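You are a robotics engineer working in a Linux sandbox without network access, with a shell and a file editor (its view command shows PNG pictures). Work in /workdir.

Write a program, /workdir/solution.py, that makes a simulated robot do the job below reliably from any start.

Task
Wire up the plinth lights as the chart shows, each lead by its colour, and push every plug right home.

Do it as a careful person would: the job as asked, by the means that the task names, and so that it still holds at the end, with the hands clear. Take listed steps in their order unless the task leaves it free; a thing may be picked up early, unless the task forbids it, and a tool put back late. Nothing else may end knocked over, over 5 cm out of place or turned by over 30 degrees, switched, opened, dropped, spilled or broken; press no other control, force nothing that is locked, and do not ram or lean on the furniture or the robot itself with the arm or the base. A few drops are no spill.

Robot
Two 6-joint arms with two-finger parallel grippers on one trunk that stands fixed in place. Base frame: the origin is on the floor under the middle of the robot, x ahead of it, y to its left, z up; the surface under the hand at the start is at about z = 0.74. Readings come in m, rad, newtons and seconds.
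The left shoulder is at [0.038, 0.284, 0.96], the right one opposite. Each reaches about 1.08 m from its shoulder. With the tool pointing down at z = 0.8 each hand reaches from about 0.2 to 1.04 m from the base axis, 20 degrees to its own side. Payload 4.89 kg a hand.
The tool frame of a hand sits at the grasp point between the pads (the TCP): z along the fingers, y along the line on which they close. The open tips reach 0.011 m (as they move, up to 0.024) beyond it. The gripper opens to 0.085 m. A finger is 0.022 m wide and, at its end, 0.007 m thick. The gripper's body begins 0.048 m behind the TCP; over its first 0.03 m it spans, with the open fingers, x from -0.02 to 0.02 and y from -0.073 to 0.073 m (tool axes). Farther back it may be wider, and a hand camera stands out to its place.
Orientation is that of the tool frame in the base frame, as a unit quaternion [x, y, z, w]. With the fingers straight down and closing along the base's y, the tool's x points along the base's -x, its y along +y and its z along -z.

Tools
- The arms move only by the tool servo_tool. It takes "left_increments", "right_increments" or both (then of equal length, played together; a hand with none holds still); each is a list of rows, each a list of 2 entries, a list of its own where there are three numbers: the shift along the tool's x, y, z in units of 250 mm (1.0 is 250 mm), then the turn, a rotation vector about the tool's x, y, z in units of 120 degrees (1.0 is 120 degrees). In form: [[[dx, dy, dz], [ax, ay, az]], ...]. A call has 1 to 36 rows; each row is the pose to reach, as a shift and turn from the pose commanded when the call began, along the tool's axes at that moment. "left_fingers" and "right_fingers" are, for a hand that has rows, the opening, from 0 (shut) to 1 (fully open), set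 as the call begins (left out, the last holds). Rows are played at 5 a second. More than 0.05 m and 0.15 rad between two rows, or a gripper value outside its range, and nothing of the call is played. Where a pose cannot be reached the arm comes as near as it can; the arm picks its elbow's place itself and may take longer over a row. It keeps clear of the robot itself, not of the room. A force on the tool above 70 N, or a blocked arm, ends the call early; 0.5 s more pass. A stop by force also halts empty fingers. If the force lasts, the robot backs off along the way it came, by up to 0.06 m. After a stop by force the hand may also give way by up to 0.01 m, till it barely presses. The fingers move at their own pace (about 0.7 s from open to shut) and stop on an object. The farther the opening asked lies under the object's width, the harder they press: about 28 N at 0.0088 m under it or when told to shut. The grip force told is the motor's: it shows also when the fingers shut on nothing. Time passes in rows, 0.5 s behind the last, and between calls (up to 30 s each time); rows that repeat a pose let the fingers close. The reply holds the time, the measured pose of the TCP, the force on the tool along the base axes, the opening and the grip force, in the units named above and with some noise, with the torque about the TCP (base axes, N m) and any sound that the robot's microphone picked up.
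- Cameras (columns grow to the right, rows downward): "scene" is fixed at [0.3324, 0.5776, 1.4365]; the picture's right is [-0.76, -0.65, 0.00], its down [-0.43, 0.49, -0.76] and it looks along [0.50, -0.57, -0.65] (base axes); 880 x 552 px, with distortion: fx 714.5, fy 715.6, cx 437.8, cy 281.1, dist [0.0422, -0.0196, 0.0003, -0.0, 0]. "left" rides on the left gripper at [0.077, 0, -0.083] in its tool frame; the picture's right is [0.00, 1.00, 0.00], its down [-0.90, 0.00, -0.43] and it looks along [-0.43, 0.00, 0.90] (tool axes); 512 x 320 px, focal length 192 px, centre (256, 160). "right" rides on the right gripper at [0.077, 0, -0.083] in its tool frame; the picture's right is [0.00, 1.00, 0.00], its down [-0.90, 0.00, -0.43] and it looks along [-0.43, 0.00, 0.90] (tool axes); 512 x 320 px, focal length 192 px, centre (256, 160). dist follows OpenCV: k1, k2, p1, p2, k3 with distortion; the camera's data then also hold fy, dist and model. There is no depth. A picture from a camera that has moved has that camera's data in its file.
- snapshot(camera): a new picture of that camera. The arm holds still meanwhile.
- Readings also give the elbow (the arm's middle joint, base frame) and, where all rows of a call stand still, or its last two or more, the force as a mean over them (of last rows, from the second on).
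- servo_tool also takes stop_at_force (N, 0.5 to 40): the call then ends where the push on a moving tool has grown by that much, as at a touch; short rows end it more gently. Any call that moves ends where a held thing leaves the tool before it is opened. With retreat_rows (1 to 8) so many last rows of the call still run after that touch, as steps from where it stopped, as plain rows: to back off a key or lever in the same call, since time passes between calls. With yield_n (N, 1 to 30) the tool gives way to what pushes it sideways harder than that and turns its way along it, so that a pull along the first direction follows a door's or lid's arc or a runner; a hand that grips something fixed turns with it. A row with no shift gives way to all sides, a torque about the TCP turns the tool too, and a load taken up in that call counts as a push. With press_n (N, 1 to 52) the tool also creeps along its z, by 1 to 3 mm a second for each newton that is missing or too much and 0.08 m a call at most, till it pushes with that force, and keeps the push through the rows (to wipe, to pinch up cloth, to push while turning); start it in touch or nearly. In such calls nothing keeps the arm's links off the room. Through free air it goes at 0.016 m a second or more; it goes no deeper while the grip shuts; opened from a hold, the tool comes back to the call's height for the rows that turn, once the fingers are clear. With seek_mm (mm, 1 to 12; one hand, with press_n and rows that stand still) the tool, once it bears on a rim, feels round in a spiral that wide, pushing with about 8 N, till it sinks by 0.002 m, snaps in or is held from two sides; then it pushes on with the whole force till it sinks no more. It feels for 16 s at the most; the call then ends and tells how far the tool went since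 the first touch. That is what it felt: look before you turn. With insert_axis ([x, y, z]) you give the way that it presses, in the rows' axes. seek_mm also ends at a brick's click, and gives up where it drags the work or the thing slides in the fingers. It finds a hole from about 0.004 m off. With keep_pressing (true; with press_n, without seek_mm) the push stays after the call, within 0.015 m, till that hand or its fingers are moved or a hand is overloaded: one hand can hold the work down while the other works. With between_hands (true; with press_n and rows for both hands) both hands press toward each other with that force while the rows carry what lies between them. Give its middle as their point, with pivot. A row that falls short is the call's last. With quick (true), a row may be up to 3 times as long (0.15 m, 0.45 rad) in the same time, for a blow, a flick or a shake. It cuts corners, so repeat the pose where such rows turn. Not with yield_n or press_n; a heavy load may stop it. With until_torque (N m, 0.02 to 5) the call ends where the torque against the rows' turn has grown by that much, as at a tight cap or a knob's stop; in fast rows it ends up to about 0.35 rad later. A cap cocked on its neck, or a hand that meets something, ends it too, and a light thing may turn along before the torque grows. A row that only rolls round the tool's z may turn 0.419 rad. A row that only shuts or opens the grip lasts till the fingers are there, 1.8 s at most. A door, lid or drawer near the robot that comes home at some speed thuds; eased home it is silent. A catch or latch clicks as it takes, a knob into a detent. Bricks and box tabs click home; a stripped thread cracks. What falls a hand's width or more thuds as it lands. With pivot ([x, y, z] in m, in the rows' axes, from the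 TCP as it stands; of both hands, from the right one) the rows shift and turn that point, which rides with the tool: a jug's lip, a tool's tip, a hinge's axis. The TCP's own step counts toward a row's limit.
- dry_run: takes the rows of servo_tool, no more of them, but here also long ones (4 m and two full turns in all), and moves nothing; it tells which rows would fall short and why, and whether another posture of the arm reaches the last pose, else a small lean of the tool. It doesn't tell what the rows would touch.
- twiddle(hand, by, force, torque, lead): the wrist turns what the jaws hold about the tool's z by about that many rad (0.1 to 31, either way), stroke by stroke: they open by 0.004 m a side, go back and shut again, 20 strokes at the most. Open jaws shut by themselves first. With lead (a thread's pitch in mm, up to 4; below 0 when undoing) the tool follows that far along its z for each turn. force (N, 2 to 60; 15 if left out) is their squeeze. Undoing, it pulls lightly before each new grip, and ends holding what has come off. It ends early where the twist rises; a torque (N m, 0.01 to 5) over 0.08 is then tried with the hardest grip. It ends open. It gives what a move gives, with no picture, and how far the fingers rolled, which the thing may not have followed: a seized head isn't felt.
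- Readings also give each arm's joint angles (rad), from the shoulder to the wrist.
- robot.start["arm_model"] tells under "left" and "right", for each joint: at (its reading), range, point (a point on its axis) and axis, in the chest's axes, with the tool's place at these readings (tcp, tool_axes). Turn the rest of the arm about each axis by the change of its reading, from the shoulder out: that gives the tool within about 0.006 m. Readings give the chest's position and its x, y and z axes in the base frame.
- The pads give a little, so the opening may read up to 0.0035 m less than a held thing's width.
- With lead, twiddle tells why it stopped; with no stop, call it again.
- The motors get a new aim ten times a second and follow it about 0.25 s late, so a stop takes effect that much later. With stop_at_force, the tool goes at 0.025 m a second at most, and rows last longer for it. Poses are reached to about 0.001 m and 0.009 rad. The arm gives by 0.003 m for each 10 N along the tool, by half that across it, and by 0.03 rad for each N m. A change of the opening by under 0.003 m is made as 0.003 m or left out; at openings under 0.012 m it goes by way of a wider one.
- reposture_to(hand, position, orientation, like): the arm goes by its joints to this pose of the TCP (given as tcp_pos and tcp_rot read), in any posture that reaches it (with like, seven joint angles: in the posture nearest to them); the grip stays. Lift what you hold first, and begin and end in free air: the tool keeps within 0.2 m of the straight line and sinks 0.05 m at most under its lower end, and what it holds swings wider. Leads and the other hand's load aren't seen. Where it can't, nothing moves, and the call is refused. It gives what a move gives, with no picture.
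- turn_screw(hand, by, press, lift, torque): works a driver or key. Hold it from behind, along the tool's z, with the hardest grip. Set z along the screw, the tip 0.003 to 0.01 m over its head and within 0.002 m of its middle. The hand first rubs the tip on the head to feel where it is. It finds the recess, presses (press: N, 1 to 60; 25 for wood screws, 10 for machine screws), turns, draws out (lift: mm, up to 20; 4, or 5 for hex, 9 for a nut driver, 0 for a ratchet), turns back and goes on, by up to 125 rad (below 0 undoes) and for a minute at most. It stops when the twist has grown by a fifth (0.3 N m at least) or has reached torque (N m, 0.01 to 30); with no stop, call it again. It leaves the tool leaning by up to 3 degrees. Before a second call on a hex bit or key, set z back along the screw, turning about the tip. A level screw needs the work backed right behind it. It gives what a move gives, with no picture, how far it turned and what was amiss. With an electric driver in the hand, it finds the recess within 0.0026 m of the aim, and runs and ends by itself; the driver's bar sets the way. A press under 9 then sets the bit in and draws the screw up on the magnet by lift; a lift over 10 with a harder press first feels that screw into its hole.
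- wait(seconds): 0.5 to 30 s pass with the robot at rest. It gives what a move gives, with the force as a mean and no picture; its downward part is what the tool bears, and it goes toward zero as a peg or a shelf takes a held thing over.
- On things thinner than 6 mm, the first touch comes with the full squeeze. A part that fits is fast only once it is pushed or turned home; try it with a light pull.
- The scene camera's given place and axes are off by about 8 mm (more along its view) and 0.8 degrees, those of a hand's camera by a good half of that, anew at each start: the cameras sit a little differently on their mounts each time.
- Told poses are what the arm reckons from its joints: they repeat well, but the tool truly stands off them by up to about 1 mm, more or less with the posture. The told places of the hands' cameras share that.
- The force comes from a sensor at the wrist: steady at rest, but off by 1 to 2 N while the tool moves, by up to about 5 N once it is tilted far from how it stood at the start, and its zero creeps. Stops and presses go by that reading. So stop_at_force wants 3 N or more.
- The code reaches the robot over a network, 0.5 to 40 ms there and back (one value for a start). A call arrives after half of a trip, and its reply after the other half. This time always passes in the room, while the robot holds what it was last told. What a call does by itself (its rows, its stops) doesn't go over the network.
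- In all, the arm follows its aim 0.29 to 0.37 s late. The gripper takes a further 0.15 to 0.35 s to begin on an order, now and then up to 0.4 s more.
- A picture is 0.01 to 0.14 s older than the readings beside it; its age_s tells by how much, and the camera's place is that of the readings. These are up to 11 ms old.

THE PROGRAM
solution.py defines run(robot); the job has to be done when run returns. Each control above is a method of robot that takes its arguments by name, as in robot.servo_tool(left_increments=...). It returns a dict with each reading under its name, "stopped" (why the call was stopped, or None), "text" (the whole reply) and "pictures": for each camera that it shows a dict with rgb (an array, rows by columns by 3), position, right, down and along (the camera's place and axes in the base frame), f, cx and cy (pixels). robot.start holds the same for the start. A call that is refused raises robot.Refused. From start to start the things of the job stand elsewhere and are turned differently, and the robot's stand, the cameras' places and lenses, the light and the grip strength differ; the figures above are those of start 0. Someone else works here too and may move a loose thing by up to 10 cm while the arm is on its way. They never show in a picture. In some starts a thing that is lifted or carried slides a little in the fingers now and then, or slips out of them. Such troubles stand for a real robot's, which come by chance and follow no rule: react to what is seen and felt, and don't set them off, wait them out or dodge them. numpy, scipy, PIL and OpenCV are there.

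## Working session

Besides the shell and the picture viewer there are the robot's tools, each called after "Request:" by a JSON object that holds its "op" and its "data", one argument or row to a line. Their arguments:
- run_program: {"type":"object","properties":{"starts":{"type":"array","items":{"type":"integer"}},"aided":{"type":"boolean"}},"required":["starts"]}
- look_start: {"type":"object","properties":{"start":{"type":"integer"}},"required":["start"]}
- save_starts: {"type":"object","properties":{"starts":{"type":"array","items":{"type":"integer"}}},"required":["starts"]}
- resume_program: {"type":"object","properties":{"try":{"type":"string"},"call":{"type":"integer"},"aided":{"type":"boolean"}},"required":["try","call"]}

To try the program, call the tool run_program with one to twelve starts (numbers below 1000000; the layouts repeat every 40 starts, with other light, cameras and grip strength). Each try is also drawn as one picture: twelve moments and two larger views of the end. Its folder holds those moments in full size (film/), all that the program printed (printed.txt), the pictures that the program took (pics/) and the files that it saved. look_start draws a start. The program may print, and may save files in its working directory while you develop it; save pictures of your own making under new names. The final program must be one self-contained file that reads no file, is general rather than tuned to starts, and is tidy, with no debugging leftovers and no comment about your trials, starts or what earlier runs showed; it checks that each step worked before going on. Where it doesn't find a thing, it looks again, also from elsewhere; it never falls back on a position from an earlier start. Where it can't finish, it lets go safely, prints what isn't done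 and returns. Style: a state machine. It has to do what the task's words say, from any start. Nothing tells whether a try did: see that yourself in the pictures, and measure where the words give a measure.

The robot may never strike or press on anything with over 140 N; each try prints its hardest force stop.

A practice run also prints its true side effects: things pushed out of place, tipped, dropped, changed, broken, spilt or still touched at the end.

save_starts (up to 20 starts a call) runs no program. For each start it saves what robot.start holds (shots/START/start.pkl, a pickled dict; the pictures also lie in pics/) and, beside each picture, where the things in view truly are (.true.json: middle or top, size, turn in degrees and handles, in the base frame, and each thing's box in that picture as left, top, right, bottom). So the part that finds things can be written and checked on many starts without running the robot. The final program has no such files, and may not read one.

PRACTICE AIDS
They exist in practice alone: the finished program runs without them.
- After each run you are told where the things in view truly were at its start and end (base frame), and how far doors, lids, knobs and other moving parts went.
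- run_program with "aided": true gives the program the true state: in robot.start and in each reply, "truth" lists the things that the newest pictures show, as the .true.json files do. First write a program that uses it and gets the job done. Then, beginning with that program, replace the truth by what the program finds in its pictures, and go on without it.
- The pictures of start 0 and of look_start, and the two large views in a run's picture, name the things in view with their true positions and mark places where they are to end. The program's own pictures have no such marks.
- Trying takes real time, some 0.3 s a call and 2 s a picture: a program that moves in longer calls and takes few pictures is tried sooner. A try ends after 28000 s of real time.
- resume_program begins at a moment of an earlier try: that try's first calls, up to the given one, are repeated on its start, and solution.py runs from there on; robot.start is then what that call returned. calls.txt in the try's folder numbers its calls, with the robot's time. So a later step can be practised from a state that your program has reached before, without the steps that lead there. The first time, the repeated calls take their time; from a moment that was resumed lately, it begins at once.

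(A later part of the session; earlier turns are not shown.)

View /workdir/v/a.png

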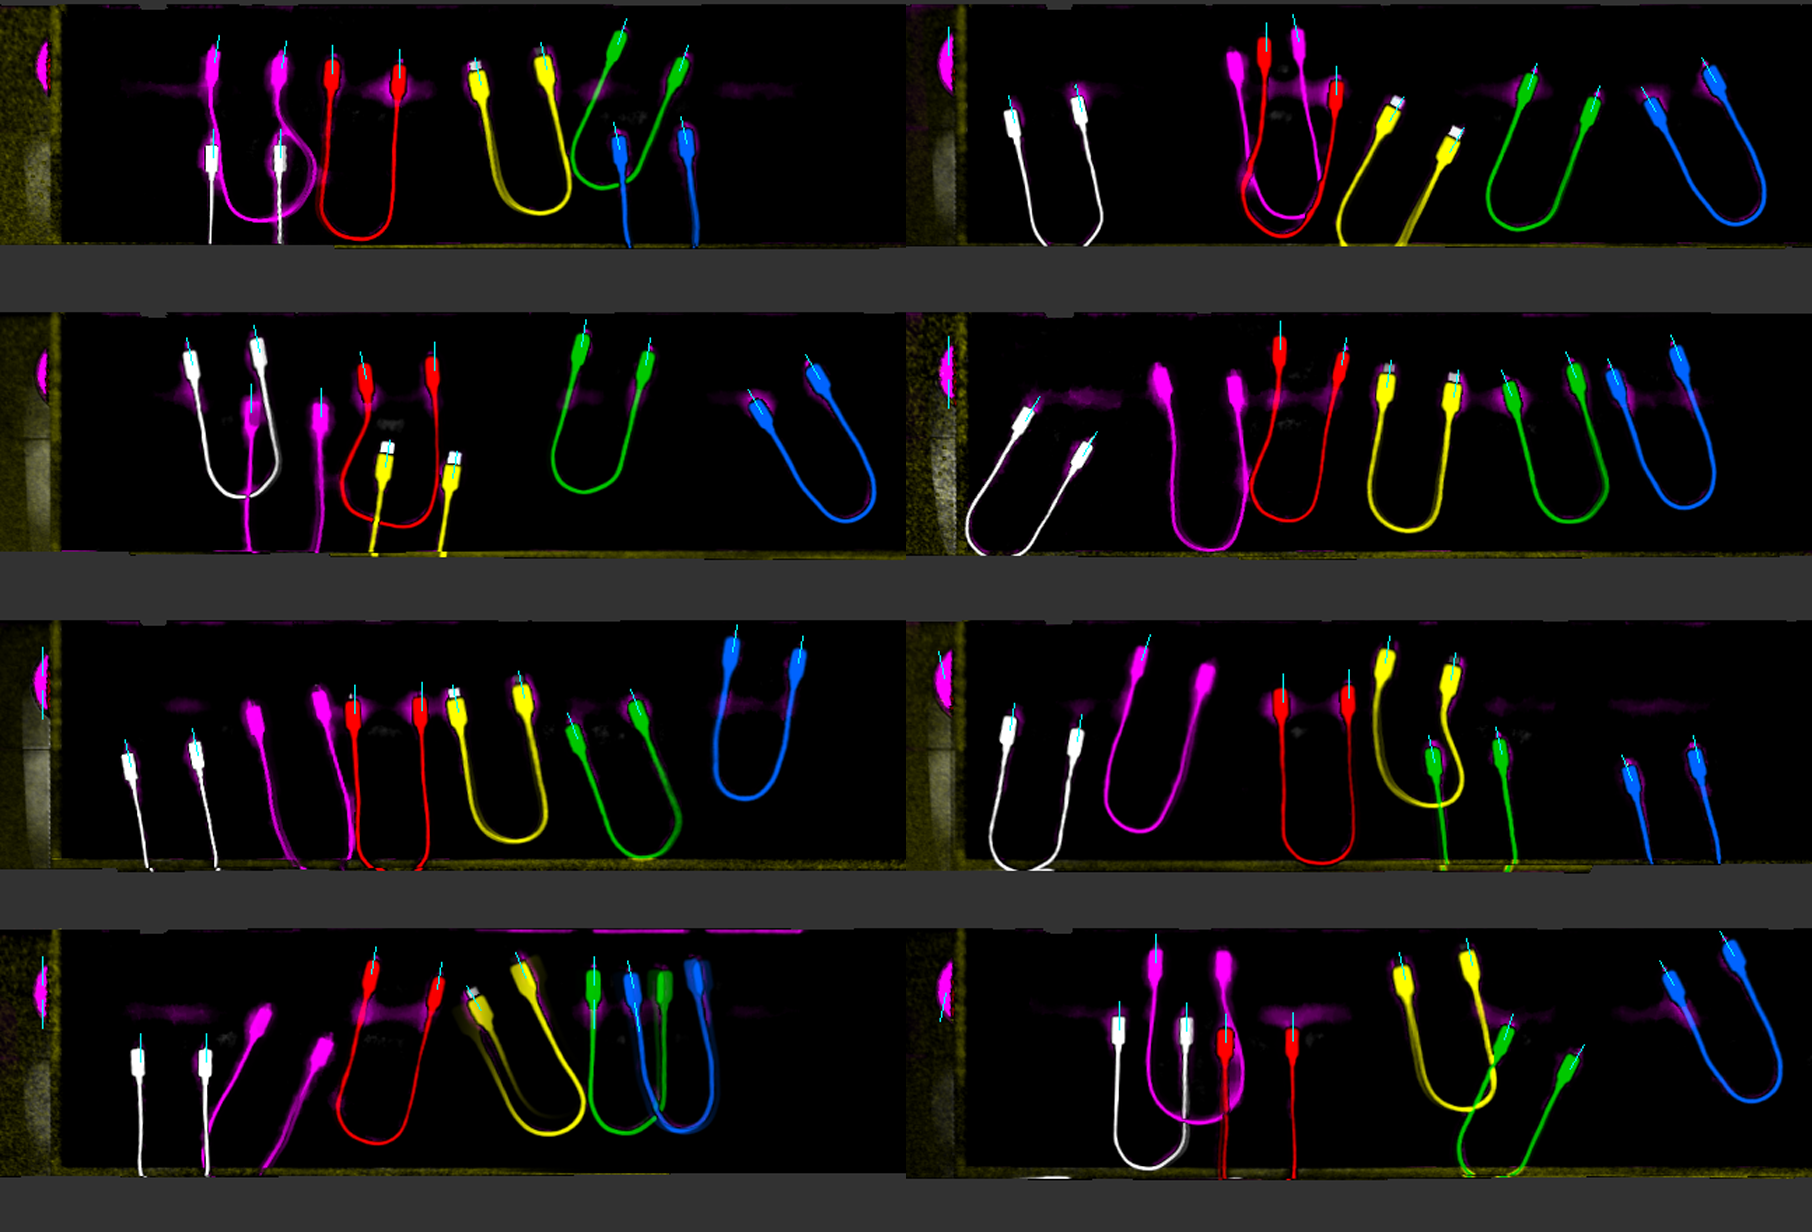

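```bash
cd /workdir && ls -la . src && cat src/a_head.py
```

```text
.:
total 92
drwxr-xr-x  8 agent agent  4096 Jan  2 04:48 .
drwxr-xr-x 22 root  root   4096 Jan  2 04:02 ..
-rw-r--r--  1 agent agent  2402 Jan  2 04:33 ba0.py
-rw-r--r--  1 agent agent  1491 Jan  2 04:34 base.py
-rw-r--r--  1 agent agent  2231 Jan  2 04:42 coarse.py
-rw-r--r--  1 agent agent  1263 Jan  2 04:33 dev.py
-rw-r--r--  1 agent agent   632 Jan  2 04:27 mont.py
drwxr-xr-x  2 agent agent  4096 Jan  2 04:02 pics
drwxr-xr-x 15 agent agent  4096 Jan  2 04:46 runs
drwxr-xr-x 32 agent agent  4096 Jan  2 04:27 shots
-rw-r--r--  1 agent agent 29889 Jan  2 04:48 solution.py
drwxr-xr-x  2 agent agent  4096 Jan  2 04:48 src
drwxr-xr-x  3 agent agent  4096 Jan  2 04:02 start0
-rw-r--r--  1 agent agent  1222 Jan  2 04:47 t_cal.py
-rw-r--r--  1 agent agent  1809 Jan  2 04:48 t_plug.py
drwxr-xr-x  2 agent agent  4096 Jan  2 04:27 v

src:
total 48
drwxr-xr-x 2 agent agent  4096 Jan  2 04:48 .
drwxr-xr-x 8 agent agent  4096 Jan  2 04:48 ..
-rw-r--r-- 1 agent agent 12845 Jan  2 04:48 a_head.py
-rw-r--r-- 1 agent agent 10037 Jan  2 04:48 b_plugs.py
-rw-r--r-- 1 agent agent  4961 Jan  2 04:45 c_arms.py
-rw-r--r-- 1 agent agent  2046 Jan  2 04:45 x_collect.py
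"""Wire up the plinth lights: twelve plugs of six leads into a row of seven boxes.

All work is done in the bench frame: its origin lies on the table in the plane of the
boxes' fronts, x runs into the boxes, y along the row to the left, z up. Units: m, rad, N.
"""
import itertools
from dataclasses import dataclass, replace

import cv2
import numpy as np
from scipy import ndimage
from scipy.optimize import least_squares
from scipy.spatial.transform import Rotation

# ---------------------------------------------------------------- the job and its parts

CHART = {
    "black": ("SUPPLY OUT", "CONTROLLER POWER"),
    "white": ("DIMMER OUT", "CONTROLLER DIM"),
    "yellow": ("CONTROLLER SENSE", "SENSOR OUT"),
    "red": ("CONTROLLER LIGHT", "PLINTH 1 IN"),
    "blue": ("PLINTH 1 OUT", "PLINTH 2 IN"),
    "green": ("PLINTH 2 OUT", "PLINTH 3 IN"),
}
SOCKETS = {  # place along the row, width and height of the mouth
    "SUPPLY OUT": (0.315, 0.0065, 0.0065),
    "DIMMER OUT": (0.233, 0.0046, 0.0046),
    "CONTROLLER DIM": (0.162, 0.0046, 0.0046),
    "CONTROLLER POWER": (0.124, 0.0065, 0.0065),
    "CONTROLLER LIGHT": (0.086, 0.0065, 0.0065),
    "CONTROLLER SENSE": (0.048, 0.0132, 0.0094),
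    "SENSOR OUT": (-0.021, 0.0132, 0.0094),
    "PLINTH 1 IN": (-0.094, 0.0065, 0.0065),
    "PLINTH 1 OUT": (-0.146, 0.0065, 0.0065),
    "PLINTH 2 IN": (-0.216, 0.0065, 0.0065),
    "PLINTH 2 OUT": (-0.268, 0.0065, 0.0065),
    "PLINTH 3 IN": (-0.338, 0.0065, 0.0065),
}
BOXES = [  # left side, right side, depth, shade of the top
    (0.348, 0.281, 0.088, 0.1), (0.260, 0.206, 0.060, 1.0), (0.184, 0.026, 0.060, 1.0),
    (0.006, -0.048, 0.050, 1.0), (-0.070, -0.170, 0.086, 0.85),
    (-0.192, -0.292, 0.086, 0.85), (-0.314, -0.414, 0.086, 0.85),
]
TABLE_Z = 0.74
BOX_HEIGHT = 0.065
SOCKET_Z = 0.034

BODY_LENGTH, BODY_HEIGHT, SLEEVE_LENGTH = 0.028, 0.013, 0.009
BODY_WIDTH = {colour: 0.015 if colour == "yellow" else 0.013 for colour in CHART}
PIN_LENGTH = {colour: {"yellow": 0.013, "white": 0.014}.get(colour, 0.009) for colour in CHART}
PIN_WIDTH = {colour: {"yellow": 0.012, "white": 0.0035}.get(colour, 0.0055) for colour in CHART}

MAX_OPENING = 0.085
FINGER_WIDTH, FINGER_THICKNESS = 0.022, 0.007
TIP_REACH = 0.024  # of nearly shut fingers, beyond the TCP
HANDS = ("left", "right")


# ---------------------------------------------------------------- geometry

def turn(axis, angle):
    return Rotation.from_euler(axis, angle).as_matrix()


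def wrap(angle):
    return (angle + np.pi) % (2 * np.pi) - np.pi


def tool_axes(yaw=0.0, lean=0.0):
    """Fingers down, facing along yaw, their tips leant forward by lean."""
    return turn("z", yaw) @ turn("y", -lean) @ np.diag([-1.0, 1.0, -1.0])


@dataclass
class Pose:
    p: np.ndarray
    R: np.ndarray

    def __matmul__(self, other):
        return Pose(self.p + self.R @ other.p, self.R @ other.R)

    def inverse(self):
        return Pose(-self.R.T @ self.p, self.R.T)

    def carry(self, points):
        return np.asarray(points) @ self.R.T + self.p

    def shifted(self, shift):
        return Pose(self.p + np.asarray(shift, float), self.R)

    def towards(self, other, share):
        spin = Rotation.from_matrix(self.R.T @ other.R).as_rotvec()
        return Pose(self.p + share * (other.p - self.p),
                    self.R @ Rotation.from_rotvec(share * spin).as_matrix())

    def gap(self, other):
        return np.linalg.norm(other.p - self.p), Rotation.from_matrix(self.R.T @ other.R).magnitude()


def small_pose(values):
    return Pose(np.array(values[:3], float), Rotation.from_rotvec(values[3:6]).as_matrix())


def level_pose(x, y, z, yaw):
    return Pose(np.array([x, y, z], float), turn("z", yaw))


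def tool_pose(x, y, z, yaw=0.0, lean=0.0):
    return Pose(np.array([x, y, z], float), tool_axes(yaw, lean))


# ---------------------------------------------------------------- pictures

class View:
    """A hand camera's picture and the camera's pose (right, down, along)."""

    def __init__(self, picture, pose=None):
        axes = np.stack([picture["right"], picture["down"], picture["along"]], axis=1)
        self.told = Pose(np.array(picture["position"], float), Rotation.from_matrix(axes).as_matrix())
        self.pose = pose or self.told
        self.rgb = np.asarray(picture["rgb"], np.float32)
        self.grey = self.rgb.mean(axis=2)
        self.f = float(picture["f"])
        self.centre = np.array([picture["cx"], picture["cy"]]) - 0.5
        self.free = self._not_gripper()
        self.colours = None

    def _not_gripper(self):
        """The gripper is the dark thing that reaches in from the picture's lower edge."""
        top = int(0.54 * len(self.grey))
        dark = cv2.GaussianBlur(self.grey, (0, 0), 1.0) < 0.3 * np.percentile(self.grey[:top], 70)
        dark[:top] = False
        dark = cv2.morphologyEx(dark.astype(np.uint8), cv2.MORPH_OPEN, np.ones((3, 3), np.uint8))
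        labels = cv2.connectedComponents(dark)[1]
        gripper = np.isin(labels, labels[-1][labels[-1] > 0]).astype(np.uint8)
        gripper = cv2.morphologyEx(gripper, cv2.MORPH_CLOSE, np.ones((11, 11), np.uint8))
        return (1 - cv2.dilate(gripper, np.ones((13, 13), np.uint8))).astype(np.float32)

    def project(self, points, pose=None):
        pose = pose or self.pose
        local = (np.asarray(points) - pose.p) @ pose.R
        return self.centre + self.f * local[..., :2] / np.maximum(local[..., 2:], 1e-3)

    def sample(self, image, points):
        """The image's values at a two-dimensional array of points in space."""
        uv = np.clip(self.project(points), -50, 2000).astype(np.float32)
        return cv2.remap(image, uv[..., 0], uv[..., 1], cv2.INTER_LINEAR)

    def on_plane(self, axis, value):
        """For each pixel the point where its ray meets a plane across that axis."""
        rows, columns = np.indices(self.grey.shape)
        rays = np.stack([columns - self.centre[0], rows - self.centre[1],
                         np.full(rows.shape, self.f)], axis=-1) @ self.pose.R.T
        slope = np.where(np.abs(rays[..., axis]) < 1e-6, 1e-6, rays[..., axis])
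        reach = (value - self.pose.p[axis]) / slope
        return self.pose.p + rays * np.where(reach > 0, reach, 1.0)[..., None]


def grid(xs, ys, z):
    x, y = np.meshgrid(xs, ys, indexing="ij")
    return np.stack([x, y, np.full(x.shape, z)], axis=-1)


# ---------------------------------------------------------------- finding the row of boxes

def row_template(step):
    """How the boxes' tops look from above, and the place of its first cell."""
    corner = (-0.03, -0.44)
    x, y = np.meshgrid(np.arange(corner[0], 0.1, step), np.arange(corner[1], 0.36, step), indexing="ij")
    shades = np.full(x.shape, 0.5, np.float32)
    for left, right, depth, shade in BOXES:
        shades[(y < left) & (y > right) & (x > 0) & (x < depth)] = shade
    for left, right, _, _ in BOXES[-3:]:
        shades[np.hypot(x - 0.052, y - (left + right) / 2) < 0.029] = 1.05  # lamp
    shades[np.hypot(x - 0.04, y - SOCKETS["DIMMER OUT"][0]) < 0.016] = 0.2  # knob
    shades[(abs(x - 0.055) < 0.016) & (abs(y - SOCKETS["SUPPLY OUT"][0]) < 0.028)] = 0.8  # label
    return shades, corner


def locate_row(views):
    """The bench frame, roughly, from views in the base frame; with the quality of the match."""
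    step = 0.003
    template, corner = row_template(step)
    ones = np.ones_like(template)
    cells = grid(np.arange(0.6, 1.15, step), np.arange(-0.72, 0.66, step), TABLE_Z + BOX_HEIGHT)

    def slide(image, kernel):
        return cv2.matchTemplate(image, kernel, cv2.TM_CCORR)

    best = (-1.0, None)
    for yaw in np.radians(np.arange(-12, 13)):
        points = cells @ turn("z", yaw).T
        total, weight = 0.0, 0.1 * template.size
        for view in views:
            seen = view.sample(view.free, points)
            shade = view.sample(view.grey, points) / 255
            count = slide(seen, ones) + 1
            sum_shade, sum_template = slide(shade * seen, ones), slide(seen, template)
            cross = slide(shade * seen, template) - sum_shade * sum_template / count
            spread = ((slide(shade ** 2 * seen, ones) - sum_shade ** 2 / count)
                      * (slide(seen, template ** 2) - sum_template ** 2 / count))
            total = total + count * cross / np.sqrt(np.maximum(spread, 1.0))
            weight = weight + count
        match = total / weight
        cell = np.unravel_index(match.argmax(), match.shape)
        if match[cell] > best[0]:
            x, y, _ = turn("z", yaw) @ (cells[cell] - [*corner, 0])
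            best = (float(match[cell]), level_pose(x, y, TABLE_Z, yaw))
    return best


def socket_point(name):
    return np.array([0.0, SOCKETS[name][0], SOCKET_Z])


def dark_spots(view):
    """Compact dark spots on the boxes' fronts: their y, z and width."""
    step = 0.0005
    ys = np.arange(-0.17, 0.17, step) + view.pose.p[1] - view.pose.R[1, 2] / view.pose.R[0, 2] * view.pose.p[0]
    zs = SOCKET_Z + np.arange(-0.026, 0.026, step)
    z, y = np.meshgrid(zs, ys, indexing="ij")
    points = np.stack([np.zeros_like(y), y, z], axis=-1)
    shade = cv2.GaussianBlur(view.sample(view.grey, points), (0, 0), 0.8)
    seen = view.sample(view.free, points) > 0.99
    around = cv2.morphologyEx(cv2.GaussianBlur(shade, (0, 0), 1.5), cv2.MORPH_CLOSE, np.ones((31, 31), np.uint8))
    darkness = 1 - shade / np.maximum(around, 1)
    count, labels, boxes, _ = cv2.connectedComponentsWithStats((darkness > 0.42).astype(np.uint8))
    spots = []
    for label in range(1, count):
        width, height, area = boxes[label, 2:]
        if not (5 <= height <= 24 and 0.65 <= width / height <= 1.8 and area >= 0.66 * width * height):
            continue
        inner = cv2.dilate((labels == label).astype(np.uint8), np.ones((7, 7), np.uint8))
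        ring = cv2.dilate(inner, np.ones((5, 5), np.uint8)) > inner
        if not seen[ring].all() or darkness[ring].max() > 0.36:
            continue
        weight = np.clip(darkness - np.median(darkness[ring]) - 0.08, 0, 0.5) * inner
        spots.append([np.sum(weight * y) / weight.sum(), np.sum(weight * z) / weight.sum(), width * step])
    return np.array(spots).reshape(-1, 3)


def match_sockets(view, slack):
    """The sockets that the view shows, with their pixels; the view may be off by slack."""
    spots = dark_spots(view)
    names = list(SOCKETS)
    model = np.array([[SOCKETS[name][0], SOCKET_Z, SOCKETS[name][1]] for name in names])
    alike = np.abs(spots[:, None, 2] - model[None, :, 2]) < 0.0035
    apart = np.linalg.norm(spots[:, None, :2] - model[None, :, :2], axis=2)
    best = (0.0, [])
    for spot, socket in zip(*np.nonzero(alike & (apart < slack))):
        for scale in np.arange(1 - 9 * slack, 1 + 9 * slack, 0.015):
            moved = spots[spot, :2] + scale * (model[:, :2] - model[socket, :2])
            misses = np.linalg.norm(spots[:, None, :2] - moved[None], axis=2)
            pairs = list(zip(*np.nonzero(alike & (misses < 0.003))))
            score = sum(1 - misses[pair] / 0.006 for pair in pairs) - 0.5 * apart[spot, socket] / slack
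            if len(pairs) >= 2 and score > best[0]:
                best = (score, pairs)
    return [(names[socket], view.project([0.0, *spots[spot, :2]])) for spot, socket in best[1]]


def calibrate(views, rough):
    """Solve for the bench frame and the camera's seat on its mount from views of the sockets.

    Returns both, or None where the sightings don't agree.
    """
    def unpack(values):
        return level_pose(*values[:4]), small_pose(values[4:])

    guess = np.array([*rough.p, np.arctan2(rough.R[1, 0], rough.R[0, 0]), 0, 0, 0, 0, 0, 0])
    doubt = np.array([0.02, 0.02, 0.003, 0.05, 0.015, 0.015, 0.015, 0.03, 0.03, 0.03])
    values = guess
    for slack in (0.035, 0.015, 0.008, 0.005):
        bench, seat = unpack(values)
        sightings = []
        for view in views:
            view.pose = bench.inverse() @ view.told @ seat
            found = match_sockets(view, slack)
            if found:
                sightings.append((view, np.array([socket_point(name) for name, _ in found]),
                                  np.array([pixel for _, pixel in found])))
        if len(sightings) < 4:
            return None

        def errors(trial):
            bench, seat = unpack(trial)
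            return np.concatenate([(view.project(points, bench.inverse() @ view.told @ seat) - pixels).ravel()
                                   for view, points, pixels in sightings] + [(trial - guess) / doubt])

        fit = least_squares(errors, values, loss="soft_l1", f_scale=0.4, x_scale=doubt)
        values = fit.x
    misses = np.linalg.norm(fit.fun[:-len(guess)].reshape(-1, 2), axis=1)
    if np.sum(misses < 1.0) < max(11, 0.8 * len(misses)):
        return None
    return unpack(values)
```

```bash
cd /workdir && cat src/b_plugs.py src/c_arms.py
```

```text
# ---------------------------------------------------------------- finding leads and plugs

def ramp(values, zero, one):
    return np.clip((values - zero) / (one - zero), 0, 1).astype(np.float32)


def hue_maps(rgb, table_colour):
    """How far each pixel is red, yellow, green or blue, from 0 to 1."""
    balanced = rgb * (table_colour.mean() / table_colour)
    r, g, b = np.moveaxis(balanced, 2, 0)
    top = balanced.max(axis=2) + 10
    return {
        "red": ramp((r - np.maximum(g, b)) / top, 0.2, 0.5) * ramp((g - b) / (r - b + 1), 0.35, 0.2),
        "yellow": ramp((np.minimum(r, g) - b) / top, 0.14, 0.42) * ramp((g - b) / np.maximum(r - b, 1), 0.48, 0.6),
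        "green": ramp((g - np.maximum(r, b)) / top, 0.06, 0.26),
        "blue": ramp((b - np.maximum(r, g)) / top, 0.08, 0.32),
    }


def classify(view):
    """Give the view a map for each lead's colour, and a mask of where these maps hold."""
    if view.colours is not None:
        return
    x, y, _ = np.moveaxis(view.on_plane(2, 0.0), 2, 0)
    usable = (x < -0.002) & (view.free > 0.5)
    table = usable & (x > -0.25) & (y > -0.45) & (y < 0.37)
    rgb = cv2.GaussianBlur(view.rgb, (0, 0), 0.5)
    view.table_colour = np.median(rgb[table if table.sum() > 500 else view.free > 0.5], axis=0) + 1
    view.colours = hue_maps(rgb, view.table_colour)
    hued = cv2.dilate((sum(view.colours.values()) > 0.3).astype(np.uint8), np.ones((3, 3), np.uint8)) > 0

    balanced = rgb / view.table_colour
    tint = (balanced.max(axis=2) - balanced.min(axis=2)) / (balanced.max(axis=2) + 0.1)
    grey = rgb.mean(axis=2)
    plain = (usable & ~hued & (tint < 0.3)).astype(np.float32)
    window = 2 * int(np.clip(0.026 * view.f / max(view.pose.p[2], 0.05), 12, 45)) + 1
    for _ in range(2):
        nearby = cv2.GaussianBlur(grey * plain, (0, 0), window / 5) + 1e-6 * view.table_colour.mean()
        nearby /= cv2.GaussianBlur(plain, (0, 0), window / 5) + 1e-6
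        ground = cv2.medianBlur(np.where(plain > 0, grey, nearby).astype(np.uint8), window)
        view.contrast = grey / (ground + 1.0)
        plain *= cv2.erode((np.abs(view.contrast - 1) < 0.25).astype(np.uint8), np.ones((3, 3), np.uint8))
    neutral = ~hued & usable
    view.colours["white"] = ramp(view.contrast, 1.1, 1.6) * neutral * ramp(tint, 0.45, 0.35)
    view.colours["black"] = ramp(view.contrast, 0.9, 0.55) * neutral * ramp(tint, 0.4, 0.3)
    view.usable = usable.astype(np.float32)


def solid_map(view, colour):
    """The colour's map, with the glossy tops of black plugs filled in."""
    found = view.colours[colour]
    if colour != "black":
        return found
    size = 2 * int(0.0065 * view.f / max(view.pose.p[2], 0.05)) + 1
    closed = cv2.morphologyEx(found, cv2.MORPH_CLOSE, cv2.getStructuringElement(cv2.MORPH_ELLIPSE, (size, size)))
    return np.maximum(found, closed * ramp(view.contrast, 1.1, 0.9))


class Plan:
    """The table seen from above, pieced together from views: a map for each colour."""

    STEP = 0.0015

    def __init__(self, views, x_range, y_range):
        self.cells = grid(np.arange(*x_range, self.STEP), np.arange(*y_range, self.STEP), 0.008)
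        weights = []
        for view in views:
            classify(view)
            rays = self.cells - view.pose.p
            steepness = -rays[..., 2] / np.linalg.norm(rays, axis=2)
            weights.append(view.sample(view.usable, self.cells) * np.maximum(steepness, 0.1) ** 24)
        total = sum(weights) + 1e-12
        self.seen = (total > 1e-7).astype(np.float32)
        self.maps = {colour: (sum(weight * view.sample(solid_map(view, colour), self.cells)
                                  for view, weight in zip(views, weights)) / total).astype(np.float32)
                     for colour in CHART}

    def points(self, colour):
        return self.cells[self.maps[colour] > 0.6]

    def plugs(self, colour, count):
        """The likeliest loose plugs of this colour as (score, pose), the best first."""
        own = self.maps[colour]
        others = sum(self.maps[name] for name in CHART if name not in (colour, "black"))
        evidence = ((2 * own - 1) * (1 - 0.8 * np.clip(others, 0, 1) * (1 - own)) * self.seen).astype(np.float32)
        headings = np.radians(np.arange(-180, 180, 10))
        scores = []
        for heading in headings:
            body, cord, around = (cv2.filter2D(evidence, -1, kernel, borderType=cv2.BORDER_CONSTANT)
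                                  for kernel in self._kernels(colour, heading))
            scores.append(np.minimum(0.45 * body + 0.2 * cord - 0.35 * around, body + 0.25))
        scores = np.array(scores)
        best = scores.max(axis=0) * (self.cells[..., 0] < -0.012)
        found = []
        while len(found) < count and best.max() > 0.3:
            cell = np.unravel_index(best.argmax(), best.shape)
            x, y, _ = self.cells[cell]
            found.append((float(best[cell]), level_pose(x, y, BODY_HEIGHT / 2, headings[scores[:, *cell].argmax()])))
            best[np.linalg.norm(self.cells - self.cells[cell], axis=2) < 0.016] = 0
        return found

    def _kernels(self, colour, heading):
        offsets = np.arange(-24, 25) * self.STEP
        along, across, _ = np.moveaxis(grid(offsets, offsets, 0) @ turn("z", heading), 2, 0)
        across, half, end = np.abs(across), BODY_WIDTH[colour] / 2, BODY_LENGTH / 2
        body = (np.abs(along) < end - 0.001) & (across < half - 0.001)
        cord = (along < -end - 0.002) & (along > -end - 0.016) & (across < 0.002)
        flanks = (np.abs(along) < end) & (across > half + 0.003) & (across < half + 0.007)
        front = (along > end + 0.003) & (along < end + 0.018) & (across < half) & (across > 0.002)
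        shoulders = (along < -end - 0.005) & (along > -end - 0.014) & (across > 0.0055) & (across < 0.009)
        around = flanks | front | shoulders
        return [(part / part.sum()).astype(np.float32) for part in (body, cord, around)]


def outline_distance(corners, pixels):
    """Signed distance of the pixels from the convex outline of the corners, negative inside."""
    hull = corners[cv2.convexHull(corners.astype(np.float32), returnPoints=False)[:, 0]]
    edges = np.roll(hull, -1, axis=0) - hull
    normals = np.stack([edges[:, 1], -edges[:, 0]], axis=1) / (np.linalg.norm(edges, axis=1)[:, None] + 1e-9)
    return (pixels @ normals.T - np.sum(hull * normals, axis=1)).max(axis=1)


class PlugShape:
    """A plug's body and sleeve in its own frame: x toward the pin, origin in the body's middle."""

    ROUNDING = 0.0012

    def __init__(self, colour):
        half = np.array([BODY_LENGTH, BODY_WIDTH[colour], BODY_HEIGHT]) / 2 - self.ROUNDING
        self.body = half * np.array(list(itertools.product((-1, 1), repeat=3)))
        angles = np.arange(8) * np.pi / 4
        self.sleeve = np.array([[x, radius * np.cos(a), radius * np.sin(a)] for a in angles for x, radius in
                                ((-BODY_LENGTH / 2, 0.004), (-BODY_LENGTH / 2 - SLEEVE_LENGTH, 0.0028))])
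        self.cord = np.array([-BODY_LENGTH / 2 - SLEEVE_LENGTH - 0.004, 0, 0])
        self.pin = np.array([[x, y * PIN_WIDTH[colour] / 2, z] for x in (0.015, 0.014 + PIN_LENGTH[colour])
                             for y in (-1, 1) for z in (-0.002, 0.002)])

    def distance(self, view, pose, pixels):
        scale = view.f / ((pose.p - view.pose.p) @ view.pose.R[:, 2])
        body = outline_distance(view.project(pose.carry(self.body)), pixels) - self.ROUNDING * scale
        return np.minimum(body, outline_distance(view.project(pose.carry(self.sleeve)), pixels))

    def band(self, view, pose, colour, width):
        """The pixels along the outline that tell for or against the plug, and what they tell."""
        corners = view.project(pose.carry(np.vstack([self.body, self.sleeve])))
        low = np.clip(corners.min(axis=0) - width - 3, 0, view.grey.shape[::-1]).astype(int)
        high = np.clip(corners.max(axis=0) + width + 4, 0, view.grey.shape[::-1]).astype(int)
        pixels = np.mgrid[low[0]:high[0], low[1]:high[1]].reshape(2, -1).T
        index = (pixels[:, 1], pixels[:, 0])
        scale = view.f / ((pose.p - view.pose.p) @ view.pose.R[:, 2])
        hidden = sum(view.colours[name][index] for name in CHART if name not in (colour, "black")) > 0.4
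        keep = ((np.abs(self.distance(view, pose, pixels)) < width) & (view.usable[index] > 0.5) & ~hidden
                & (np.linalg.norm(pixels - view.project(pose.carry(self.cord)), axis=1) > 0.0065 * scale))
        if colour in ("white", "black"):
            keep &= outline_distance(view.project(pose.carry(self.pin)), pixels) > 0.5
        return pixels[keep].astype(float), solid_map(view, colour)[index][keep]


def fit_plug(views, colour, pose, doubt):
    """Fit the plug's outline to the views. doubt bounds its shifts and turns, in its own axes.

    Returns the pose and the misfit: 0 for a perfect outline, about 0.5 for none at all.
    """
    shape = PlugShape(colour)
    doubt = np.array([*doubt, 0.5])
    values, misfit = np.zeros(7), 1.0
    for width, softness in ((6.0, 1.6), (4.0, 0.8), (3.0, 0.55)):
        bands = [(view, *shape.band(view, pose @ small_pose(values), colour, width)) for view in views]
        bands = [band for band in bands if len(band[1]) > 40]
        if not bands:
            return pose, 1.0

        def errors(trial):
            placed = pose @ small_pose(trial)
            return np.concatenate([0.5 - 0.5 * np.tanh((shape.distance(view, placed, pixels) - trial[6]) / (2 * softness))
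                                   - seen for view, pixels, seen in bands] + [0.5 * trial / doubt])

        fit = least_squares(errors, values, x_scale=doubt, loss="soft_l1", f_scale=0.4, max_nfev=12, ftol=1e-3)
        values, misfit = fit.x, float(np.abs(fit.fun[:-7]).mean())
    return pose @ small_pose(values), misfit


def angles_of(pose):
    """A plug's heading, the rise of its pin and its roll."""
    heading, dip, roll = Rotation.from_matrix(pose.R).as_euler("ZYX")
    return heading, -dip, roll


# ---------------------------------------------------------------- the arms

class Arm:
    """One arm: its aim, its camera's seat and its own estimate of the bench frame."""

    def __init__(self, name, start):
        self.name = name
        self.side = 1.0 if name == "left" else -1.0
        self.bench = level_pose(0, 0, 0, 0)
        self.seat = level_pose(0, 0, 0, 0)
        self.reply = start
        self.aim = self.told()
        self.camera = self.told().inverse() @ View(start["pictures"][name]).told
        self._measure_links(start)

    def _measure_links(self, start):
        model = start["arm_model"][self.name]
        points, axes = np.array(model["point"]), np.array(model["axis"])
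        across = axes[1] / np.linalg.norm(axes[1])

        def length(a, b):
            return np.linalg.norm((b - a) - (b - a) @ across * across)

        self.shoulder = points[0] + start["chest position"]
        self.span = length(points[1], points[3]) + length(points[3], points[4])
        self.wrist_link = abs((points[6] - points[5]) @ axes[5])
        self.tool_link = abs((np.array(model["tcp"]) - points[5]) @ axes[6])
        self.offset = (np.array(model["tcp"]) - points[0]) @ across

    def stretch(self, pose):
        """How much of its span the arm needs for a pose in the bench frame."""
        pose = self.bench @ pose
        wrist = pose.p - self.tool_link * pose.R[:, 2] - self.shoulder
        bearing = np.arctan2(wrist[1], wrist[0]) - np.arcsin(self.offset / max(np.hypot(*wrist[:2]), 0.2))
        across = np.array([-np.sin(bearing), np.cos(bearing), 0.0])
        link = np.cross(pose.R[:, 2], across)
        elbow_end = wrist - self.offset * across - self.wrist_link * link / np.linalg.norm(link)
        return np.linalg.norm(elbow_end) / self.span

    def reaches(self, *poses):
        return all(self.stretch(pose) < 0.975 for pose in poses)

    def told(self):
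        return Pose(np.array(self.reply[self.name + "_tcp_pos"], float),
                    Rotation.from_quat(self.reply[self.name + "_tcp_rot"]).as_matrix())

    @property
    def pose(self):
        return self.bench.inverse() @ self.told()

    @property
    def target(self):
        return self.bench.inverse() @ self.aim

    @property
    def force(self):
        return self.bench.R.T @ np.array(self.reply[self.name + "_ft_force"], float)

    @property
    def opening(self):
        return self.reply[self.name + "_grip_width"]


class Rig:
    """Moves the arms through poses in the bench frame and takes their pictures."""

    def __init__(self, robot):
        self.robot = robot
        self.arms = {name: Arm(name, robot.start) for name in HANDS}

    def other(self, arm):
        return self.arms["right" if arm.name == "left" else "left"]

    def move(self, arm, *path, **options):
        return self.move_all({arm: path}, **options)

    def move_all(self, paths, opening=None, step=0.045, rest=2, in_touch=False, **options):
        """Play the arms' paths together. Returns why they stopped early, or None."""
        tracks = {arm: self._track(arm, path, step) for arm, path in paths.items()}
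        length = max(len(track) for track in tracks.values()) + rest
        for first in range(0, length, 36):
            call, aims = dict(options), {}
            for arm, track in tracks.items():
                poses = (track + track[-1:] * length)[first:min(first + 36, length)]
                call[arm.name + "_increments"] = [self._row(arm.aim.inverse() @ pose) for pose in poses]
                if opening is not None:
                    call[arm.name + "_fingers"] = float(np.clip(opening / MAX_OPENING, 0, 1))
                aims[arm] = poses[-1]
            reply = self.robot.servo_tool(**call)
            for arm in self.arms.values():
                arm.reply = reply
            for arm, aim in aims.items():
                if reply["stopped"] or (not in_touch and aim.gap(arm.told())[0] > 0.004):
                    arm.aim = arm.told()
                else:
                    arm.aim = aim if in_touch else aim.towards(arm.told(), 0.4)
            if reply["stopped"]:
                return reply["stopped"]
        return None

    @staticmethod
    def _track(arm, path, step):
        track, last = [], arm.aim
        for pose in path:
            goal = arm.bench @ pose
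            distance, angle = last.gap(goal)
            count = int(max(1, np.ceil(distance / step), np.ceil(angle / 0.13)))
            track += [last.towards(goal, k / count) for k in range(1, count + 1)]
            last = goal
        return track

    @staticmethod
    def _row(change):
        spin = Rotation.from_matrix(change.R).as_rotvec()
        return [(change.p / 0.25).tolist(), (spin / np.radians(120)).tolist()]

    def look(self, arm):
        view = View(self.robot.snapshot(camera=arm.name)["pictures"][arm.name])
        view.pose = arm.bench.inverse() @ view.told @ arm.seat
        return view
```

```bash
cd /workdir && cat src/x_collect.py t_plug.py mont.py base.py dev.py; nproc; free -g
```

```text
import pickle
def log(*a): print(*a,file=open('log.txt','a'))
def run(robot):
    rig=Rig(robot); L,R=rig.arms['left'],rig.arms['right']
    q,rough=locate_row([View(robot.start['pictures'][h]) for h in HANDS])
    log(q,rough.p)
    L.bench=R.bench=rough
    V={L:[],R:[]}; first=True
    for x,dy,z,yaw,lean in [(-0.05,0.05,0.09,0,0.35),(-0.045,0.0,0.09,0.55,0.35),(-0.04,-0.04,0.085,0,0.7),(-0.045,0,0.09,-0.55,0.35),(-0.085,-0.02,0.075,0,0.05)]:
        P={a:[tool_pose(x,y+dy,z,yaw,lean)] for a,y in ((L,0.15),(R,-0.22))}
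        log([round(a.stretch(P[a][0]),3) for a in P])
        rig.move_all(P,rest=3)
        for a in V: V[a].append(rig.look(a))
    pickle.dump((rough.__dict__,{a.name:[v.__dict__|dict(told=v.told.__dict__,pose=v.pose.__dict__,rgb=v.rgb.astype(np.uint8),grey=None,free=None) for v in V[a]] for a in V}),open('cal.pkl','wb'))
    for a in V:
        r=calibrate(V[a],rough)
        if r: a.bench,a.seat=r; log(a.name,a.bench.p,a.bench.R[1,0],a.seat.p)
        else: log(a.name,'failed')
    out=[]
    def keep(tag,a):
        r=robot.snapshot(camera=a.name); v=View(r['pictures'][a.name]); pose=a.bench.inverse()@v.told@a.seat
        out.append((tag,r['pictures'][a.name],pose.__dict__,a.bench.__dict__,r['truth']))
        return r['truth']
    T={}
    for yl,yr in ((0.02,-0.36),(0.24,-0.2)):
        rig.move_all({L:[tool_pose(-0.1,yl,0.19,0,-0.1)],R:[tool_pose(-0.1,yr,0.19,0,-0.1)]},rest=3)
        for a in (L,R):
            for t in keep('over',a):
                if 'plug' in t['name']: T[(t['name'],round(t['centre'][1],3))]=t
    rig.move(R,tool_pose(-0.2,-0.42,0.25))
    for k,t in sorted(T.items(),key=lambda kv:-kv[0][1]):
        if k[0][:3] not in ('bla','whi'): continue
        c=L.bench.inverse().carry(t['centre'])
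        for dx,dy,lean in ((0.02,0.06,0.25),(0.06,0,0),(0.02,-0.06,0.25)):
            p=tool_pose(c[0]+dx,c[1]+dy,0.105,0,lean)
            while not L.reaches(p): p=p.shifted([-0.01,0,0])
            rig.move(L,p,rest=3); keep(k,L)
    pickle.dump(out,open('views.pkl','wb'))
import pickle,numpy as np,cv2,time
from mont import mont
import solution as S
COL=dict(black=(255,0,255),white=(255,255,255),red=(0,0,255),green=(0,200,0),blue=(255,100,0),yellow=(0,255,255))
def paint(maps):
    return np.clip(sum(maps[c][...,None]*np.array(COL[c]) for c in COL),0,255).astype(np.uint8)
def tr(t,b):
    yaw=np.radians(t['yaw']+90); off={'yel':-0.002,'whi':-0.0025}.get(t['name'][:3],0)
    return b.inverse().carry(np.array(t['centre'])+off*np.array([np.cos(yaw),np.sin(yaw),0])),yaw
if __name__=='__main__':
  ims=[]
  for s in [4,9,10,14,17,22,15,29]:
    D=pickle.load(open(f'runs/007_start{s}/views.pkl','rb'))
    V=[S.View(pic,S.Pose(**pose)) for tag,pic,pose,bench,truth in D]
    b=S.Pose(**D[0][3]); t=time.time()
    P=S.Plan(V[:4],(-0.33,0.0),(-0.52,0.45))
    im=paint(P.maps)+(P.seen[...,None]<0.5)*np.uint8(50); out=[]
    for c in S.CHART:
        F=P.plugs(c,3); out.append(c[:3]+' '+' '.join(f'{q:.2f}' for q,_ in F))
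        for q,p in F[:2]:
            a=(p.p[:2]-[-0.33,-0.52])/P.STEP; e=a+p.R[:2,0]*20
            cv2.line(im,tuple(a[::-1].astype(int).tolist()),tuple(e[::-1].astype(int).tolist()),(255,255,0),1)
    print(s,out,round(time.time()-t,1)); ims.append(im[::-1,::-1])
    for k in range(4,len(D),3):
        tag=D[k][0]; c=tag[0].split()[0]
        T=[t for t in D[k+1][4] if t['name']==tag[0] and abs(t['centre'][1]-tag[1])<0.004]
        if not T: continue
        p0,y0=tr(T[0],b); t=time.time()
        q,p=S.Plan(V[k:k+3],(p0[0]-0.05,p0[0]+0.05),(p0[1]-0.05,p0[1]+0.05)).plugs(c,1)[0]
        f,m=S.fit_plug(V[k:k+3],c,p,(0.004,0.004,0.003,0.15,0.15,0.2))
        an=np.degrees(S.angles_of(f))
        print('    ',c,round(q,2),((f.p-p0)*1000).round(1),(an-[np.degrees(y0),0,0]).round(1),round(m,3),round(time.time()-t,1))
  mont(ims,'v/a.png',2,1.4)
import sys, cv2, numpy as np
def mont(files, out, cols=2, scale=1.0):
    ims=[cv2.imread(f) if isinstance(f,str) else f for f in files]
    ims=[cv2.resize(i,None,fx=scale,fy=scale,interpolation=cv2.INTER_CUBIC if scale>1 else cv2.INTER_AREA) for i in ims]
    h=max(i.shape[0] for i in ims); w=max(i.shape[1] for i in ims)
    rows=(len(ims)+cols-1)//cols
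    M=np.zeros((rows*h,cols*w,3),np.uint8)
    for k,i in enumerate(ims):
        M[(k//cols)*h:(k//cols)*h+i.shape[0],(k%cols)*w:(k%cols)*w+i.shape[1]]=i
    cv2.imwrite(out,M)
if __name__=='__main__':
    mont(sys.argv[4:],sys.argv[1],int(sys.argv[2]),float(sys.argv[3]))
import numpy as np, pickle, time
from scipy.spatial.transform import Rotation as Rot

DOWN = np.array([[-1.,0,0],[0,1,0],[0,0,-1]])
def orient(yaw=0., pitch=0., roll=0.):
    return Rot.from_euler('z',yaw).as_matrix() @ Rot.from_euler('x',roll).as_matrix() @ Rot.from_euler('y',-pitch).as_matrix() @ DOWN

def log(*a):
    print(*a,file=open('log.txt','a'))
class B:
    def __init__(s, robot):
        s.r=robot; s.last=robot.start; s.n=0
    def pose(s,h):
        return np.array(s.last[h+'_tcp_pos']), Rot.from_quat(s.last[h+'_tcp_rot']).as_matrix()
    def move(s,h,p,R,step=0.04,fingers=None,hold=1,**kw):
        p0,R0=s.pose(h)
        d=R0.T@(np.array(p)-p0); rv=Rot.from_matrix(R0.T@R).as_rotvec()
        n=int(max(1,np.ceil(np.linalg.norm(d)/step),np.ceil(np.linalg.norm(rv)/0.12)))
        rows=[[list(d*k/n/0.25),list(rv*k/n/np.radians(120))] for k in range(1,n+1)]
        rows+=[rows[-1]]*hold
        a={h+'_increments':rows}
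        if fingers is not None: a[h+'_fingers']=fingers
        t=time.time()
        s.last=s.r.servo_tool(**a,**kw)
        L=s.last
        log('move',h,np.round(p,4),'->',L[h+'_tcp_pos'],L[h+'_tcp_rot'],L[h+'_ft_force'],L[h+'_torque'],L[h+'_grip_width'],L[h+'_grip_force'],L['stopped'],L['time_s'],round(time.time()-t,2))
    def snap(s,c):
        r=s.r.snapshot(camera=c)
        s.n+=1
        pickle.dump((c,r['pictures'][c],{k:v for k,v in s.last.items() if k not in('pictures','truth')}),open(f'snap{s.n:03d}.pkl','wb'))
        return r
import json, cv2, numpy as np, glob, pickle
from scipy.spatial.transform import Rotation as Rot
def load(png):
    j=json.load(open(png[:-4]+'.json'))
    j={k:(np.array(v) if isinstance(v,list) else v) for k,v in j.items()}
    j['rgb']=cv2.imread(png)[:,:,::-1].copy()
    return j
def proj(c,P):
    d=np.asarray(P)-c['position']
    z=d@c['along']
    x=d@c['right']/z; y=d@c['down']/z
    if 'dist' in c:
        k=c['dist']; r2=x*x+y*y; s=1+k[0]*r2+k[1]*r2*r2
        x,y=x*s,y*s
    return np.stack([c['cx']+c['f']*x,c['cy']+c.get('fy',c['f'])*y],-1)
def ray(c,u,v):
    return c['along']+c['right']*(u-c['cx'])/c['f']+c['down']*(v-c['cy'])/c['f']
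def hit(c,u,v,ax,val):
    r=ray(c,u,v); return c['position']+r*(val-c['position'][ax])/r[ax]
def corr(c,t,r):
    A=np.stack([c['right'],c['down'],c['along']],1)
    A2=A@Rot.from_rotvec(np.radians(r)).as_matrix()
    return dict(position=c['position']+A@np.array(t)/1000,right=A2[:,0],down=A2[:,1],along=A2[:,2],f=c['f'],cx=255.5,cy=159.5,rgb=c['rgb'])
def rect(c,o,eu,ev,nu,nv,s):
    U,V=np.meshgrid(np.arange(nu),np.arange(nv))
    P=np.array(o)+U[...,None]*s*np.array(eu)+V[...,None]*s*np.array(ev)
    uv=proj(c,P).astype(np.float32)
    return cv2.remap(c['rgb'],uv[...,0],uv[...,1],cv2.INTER_CUBIC)
2
               total        used        free      shared  buff/cache   available
Mem:               3           0           3           0           0           3
Swap:              0           0           0
```

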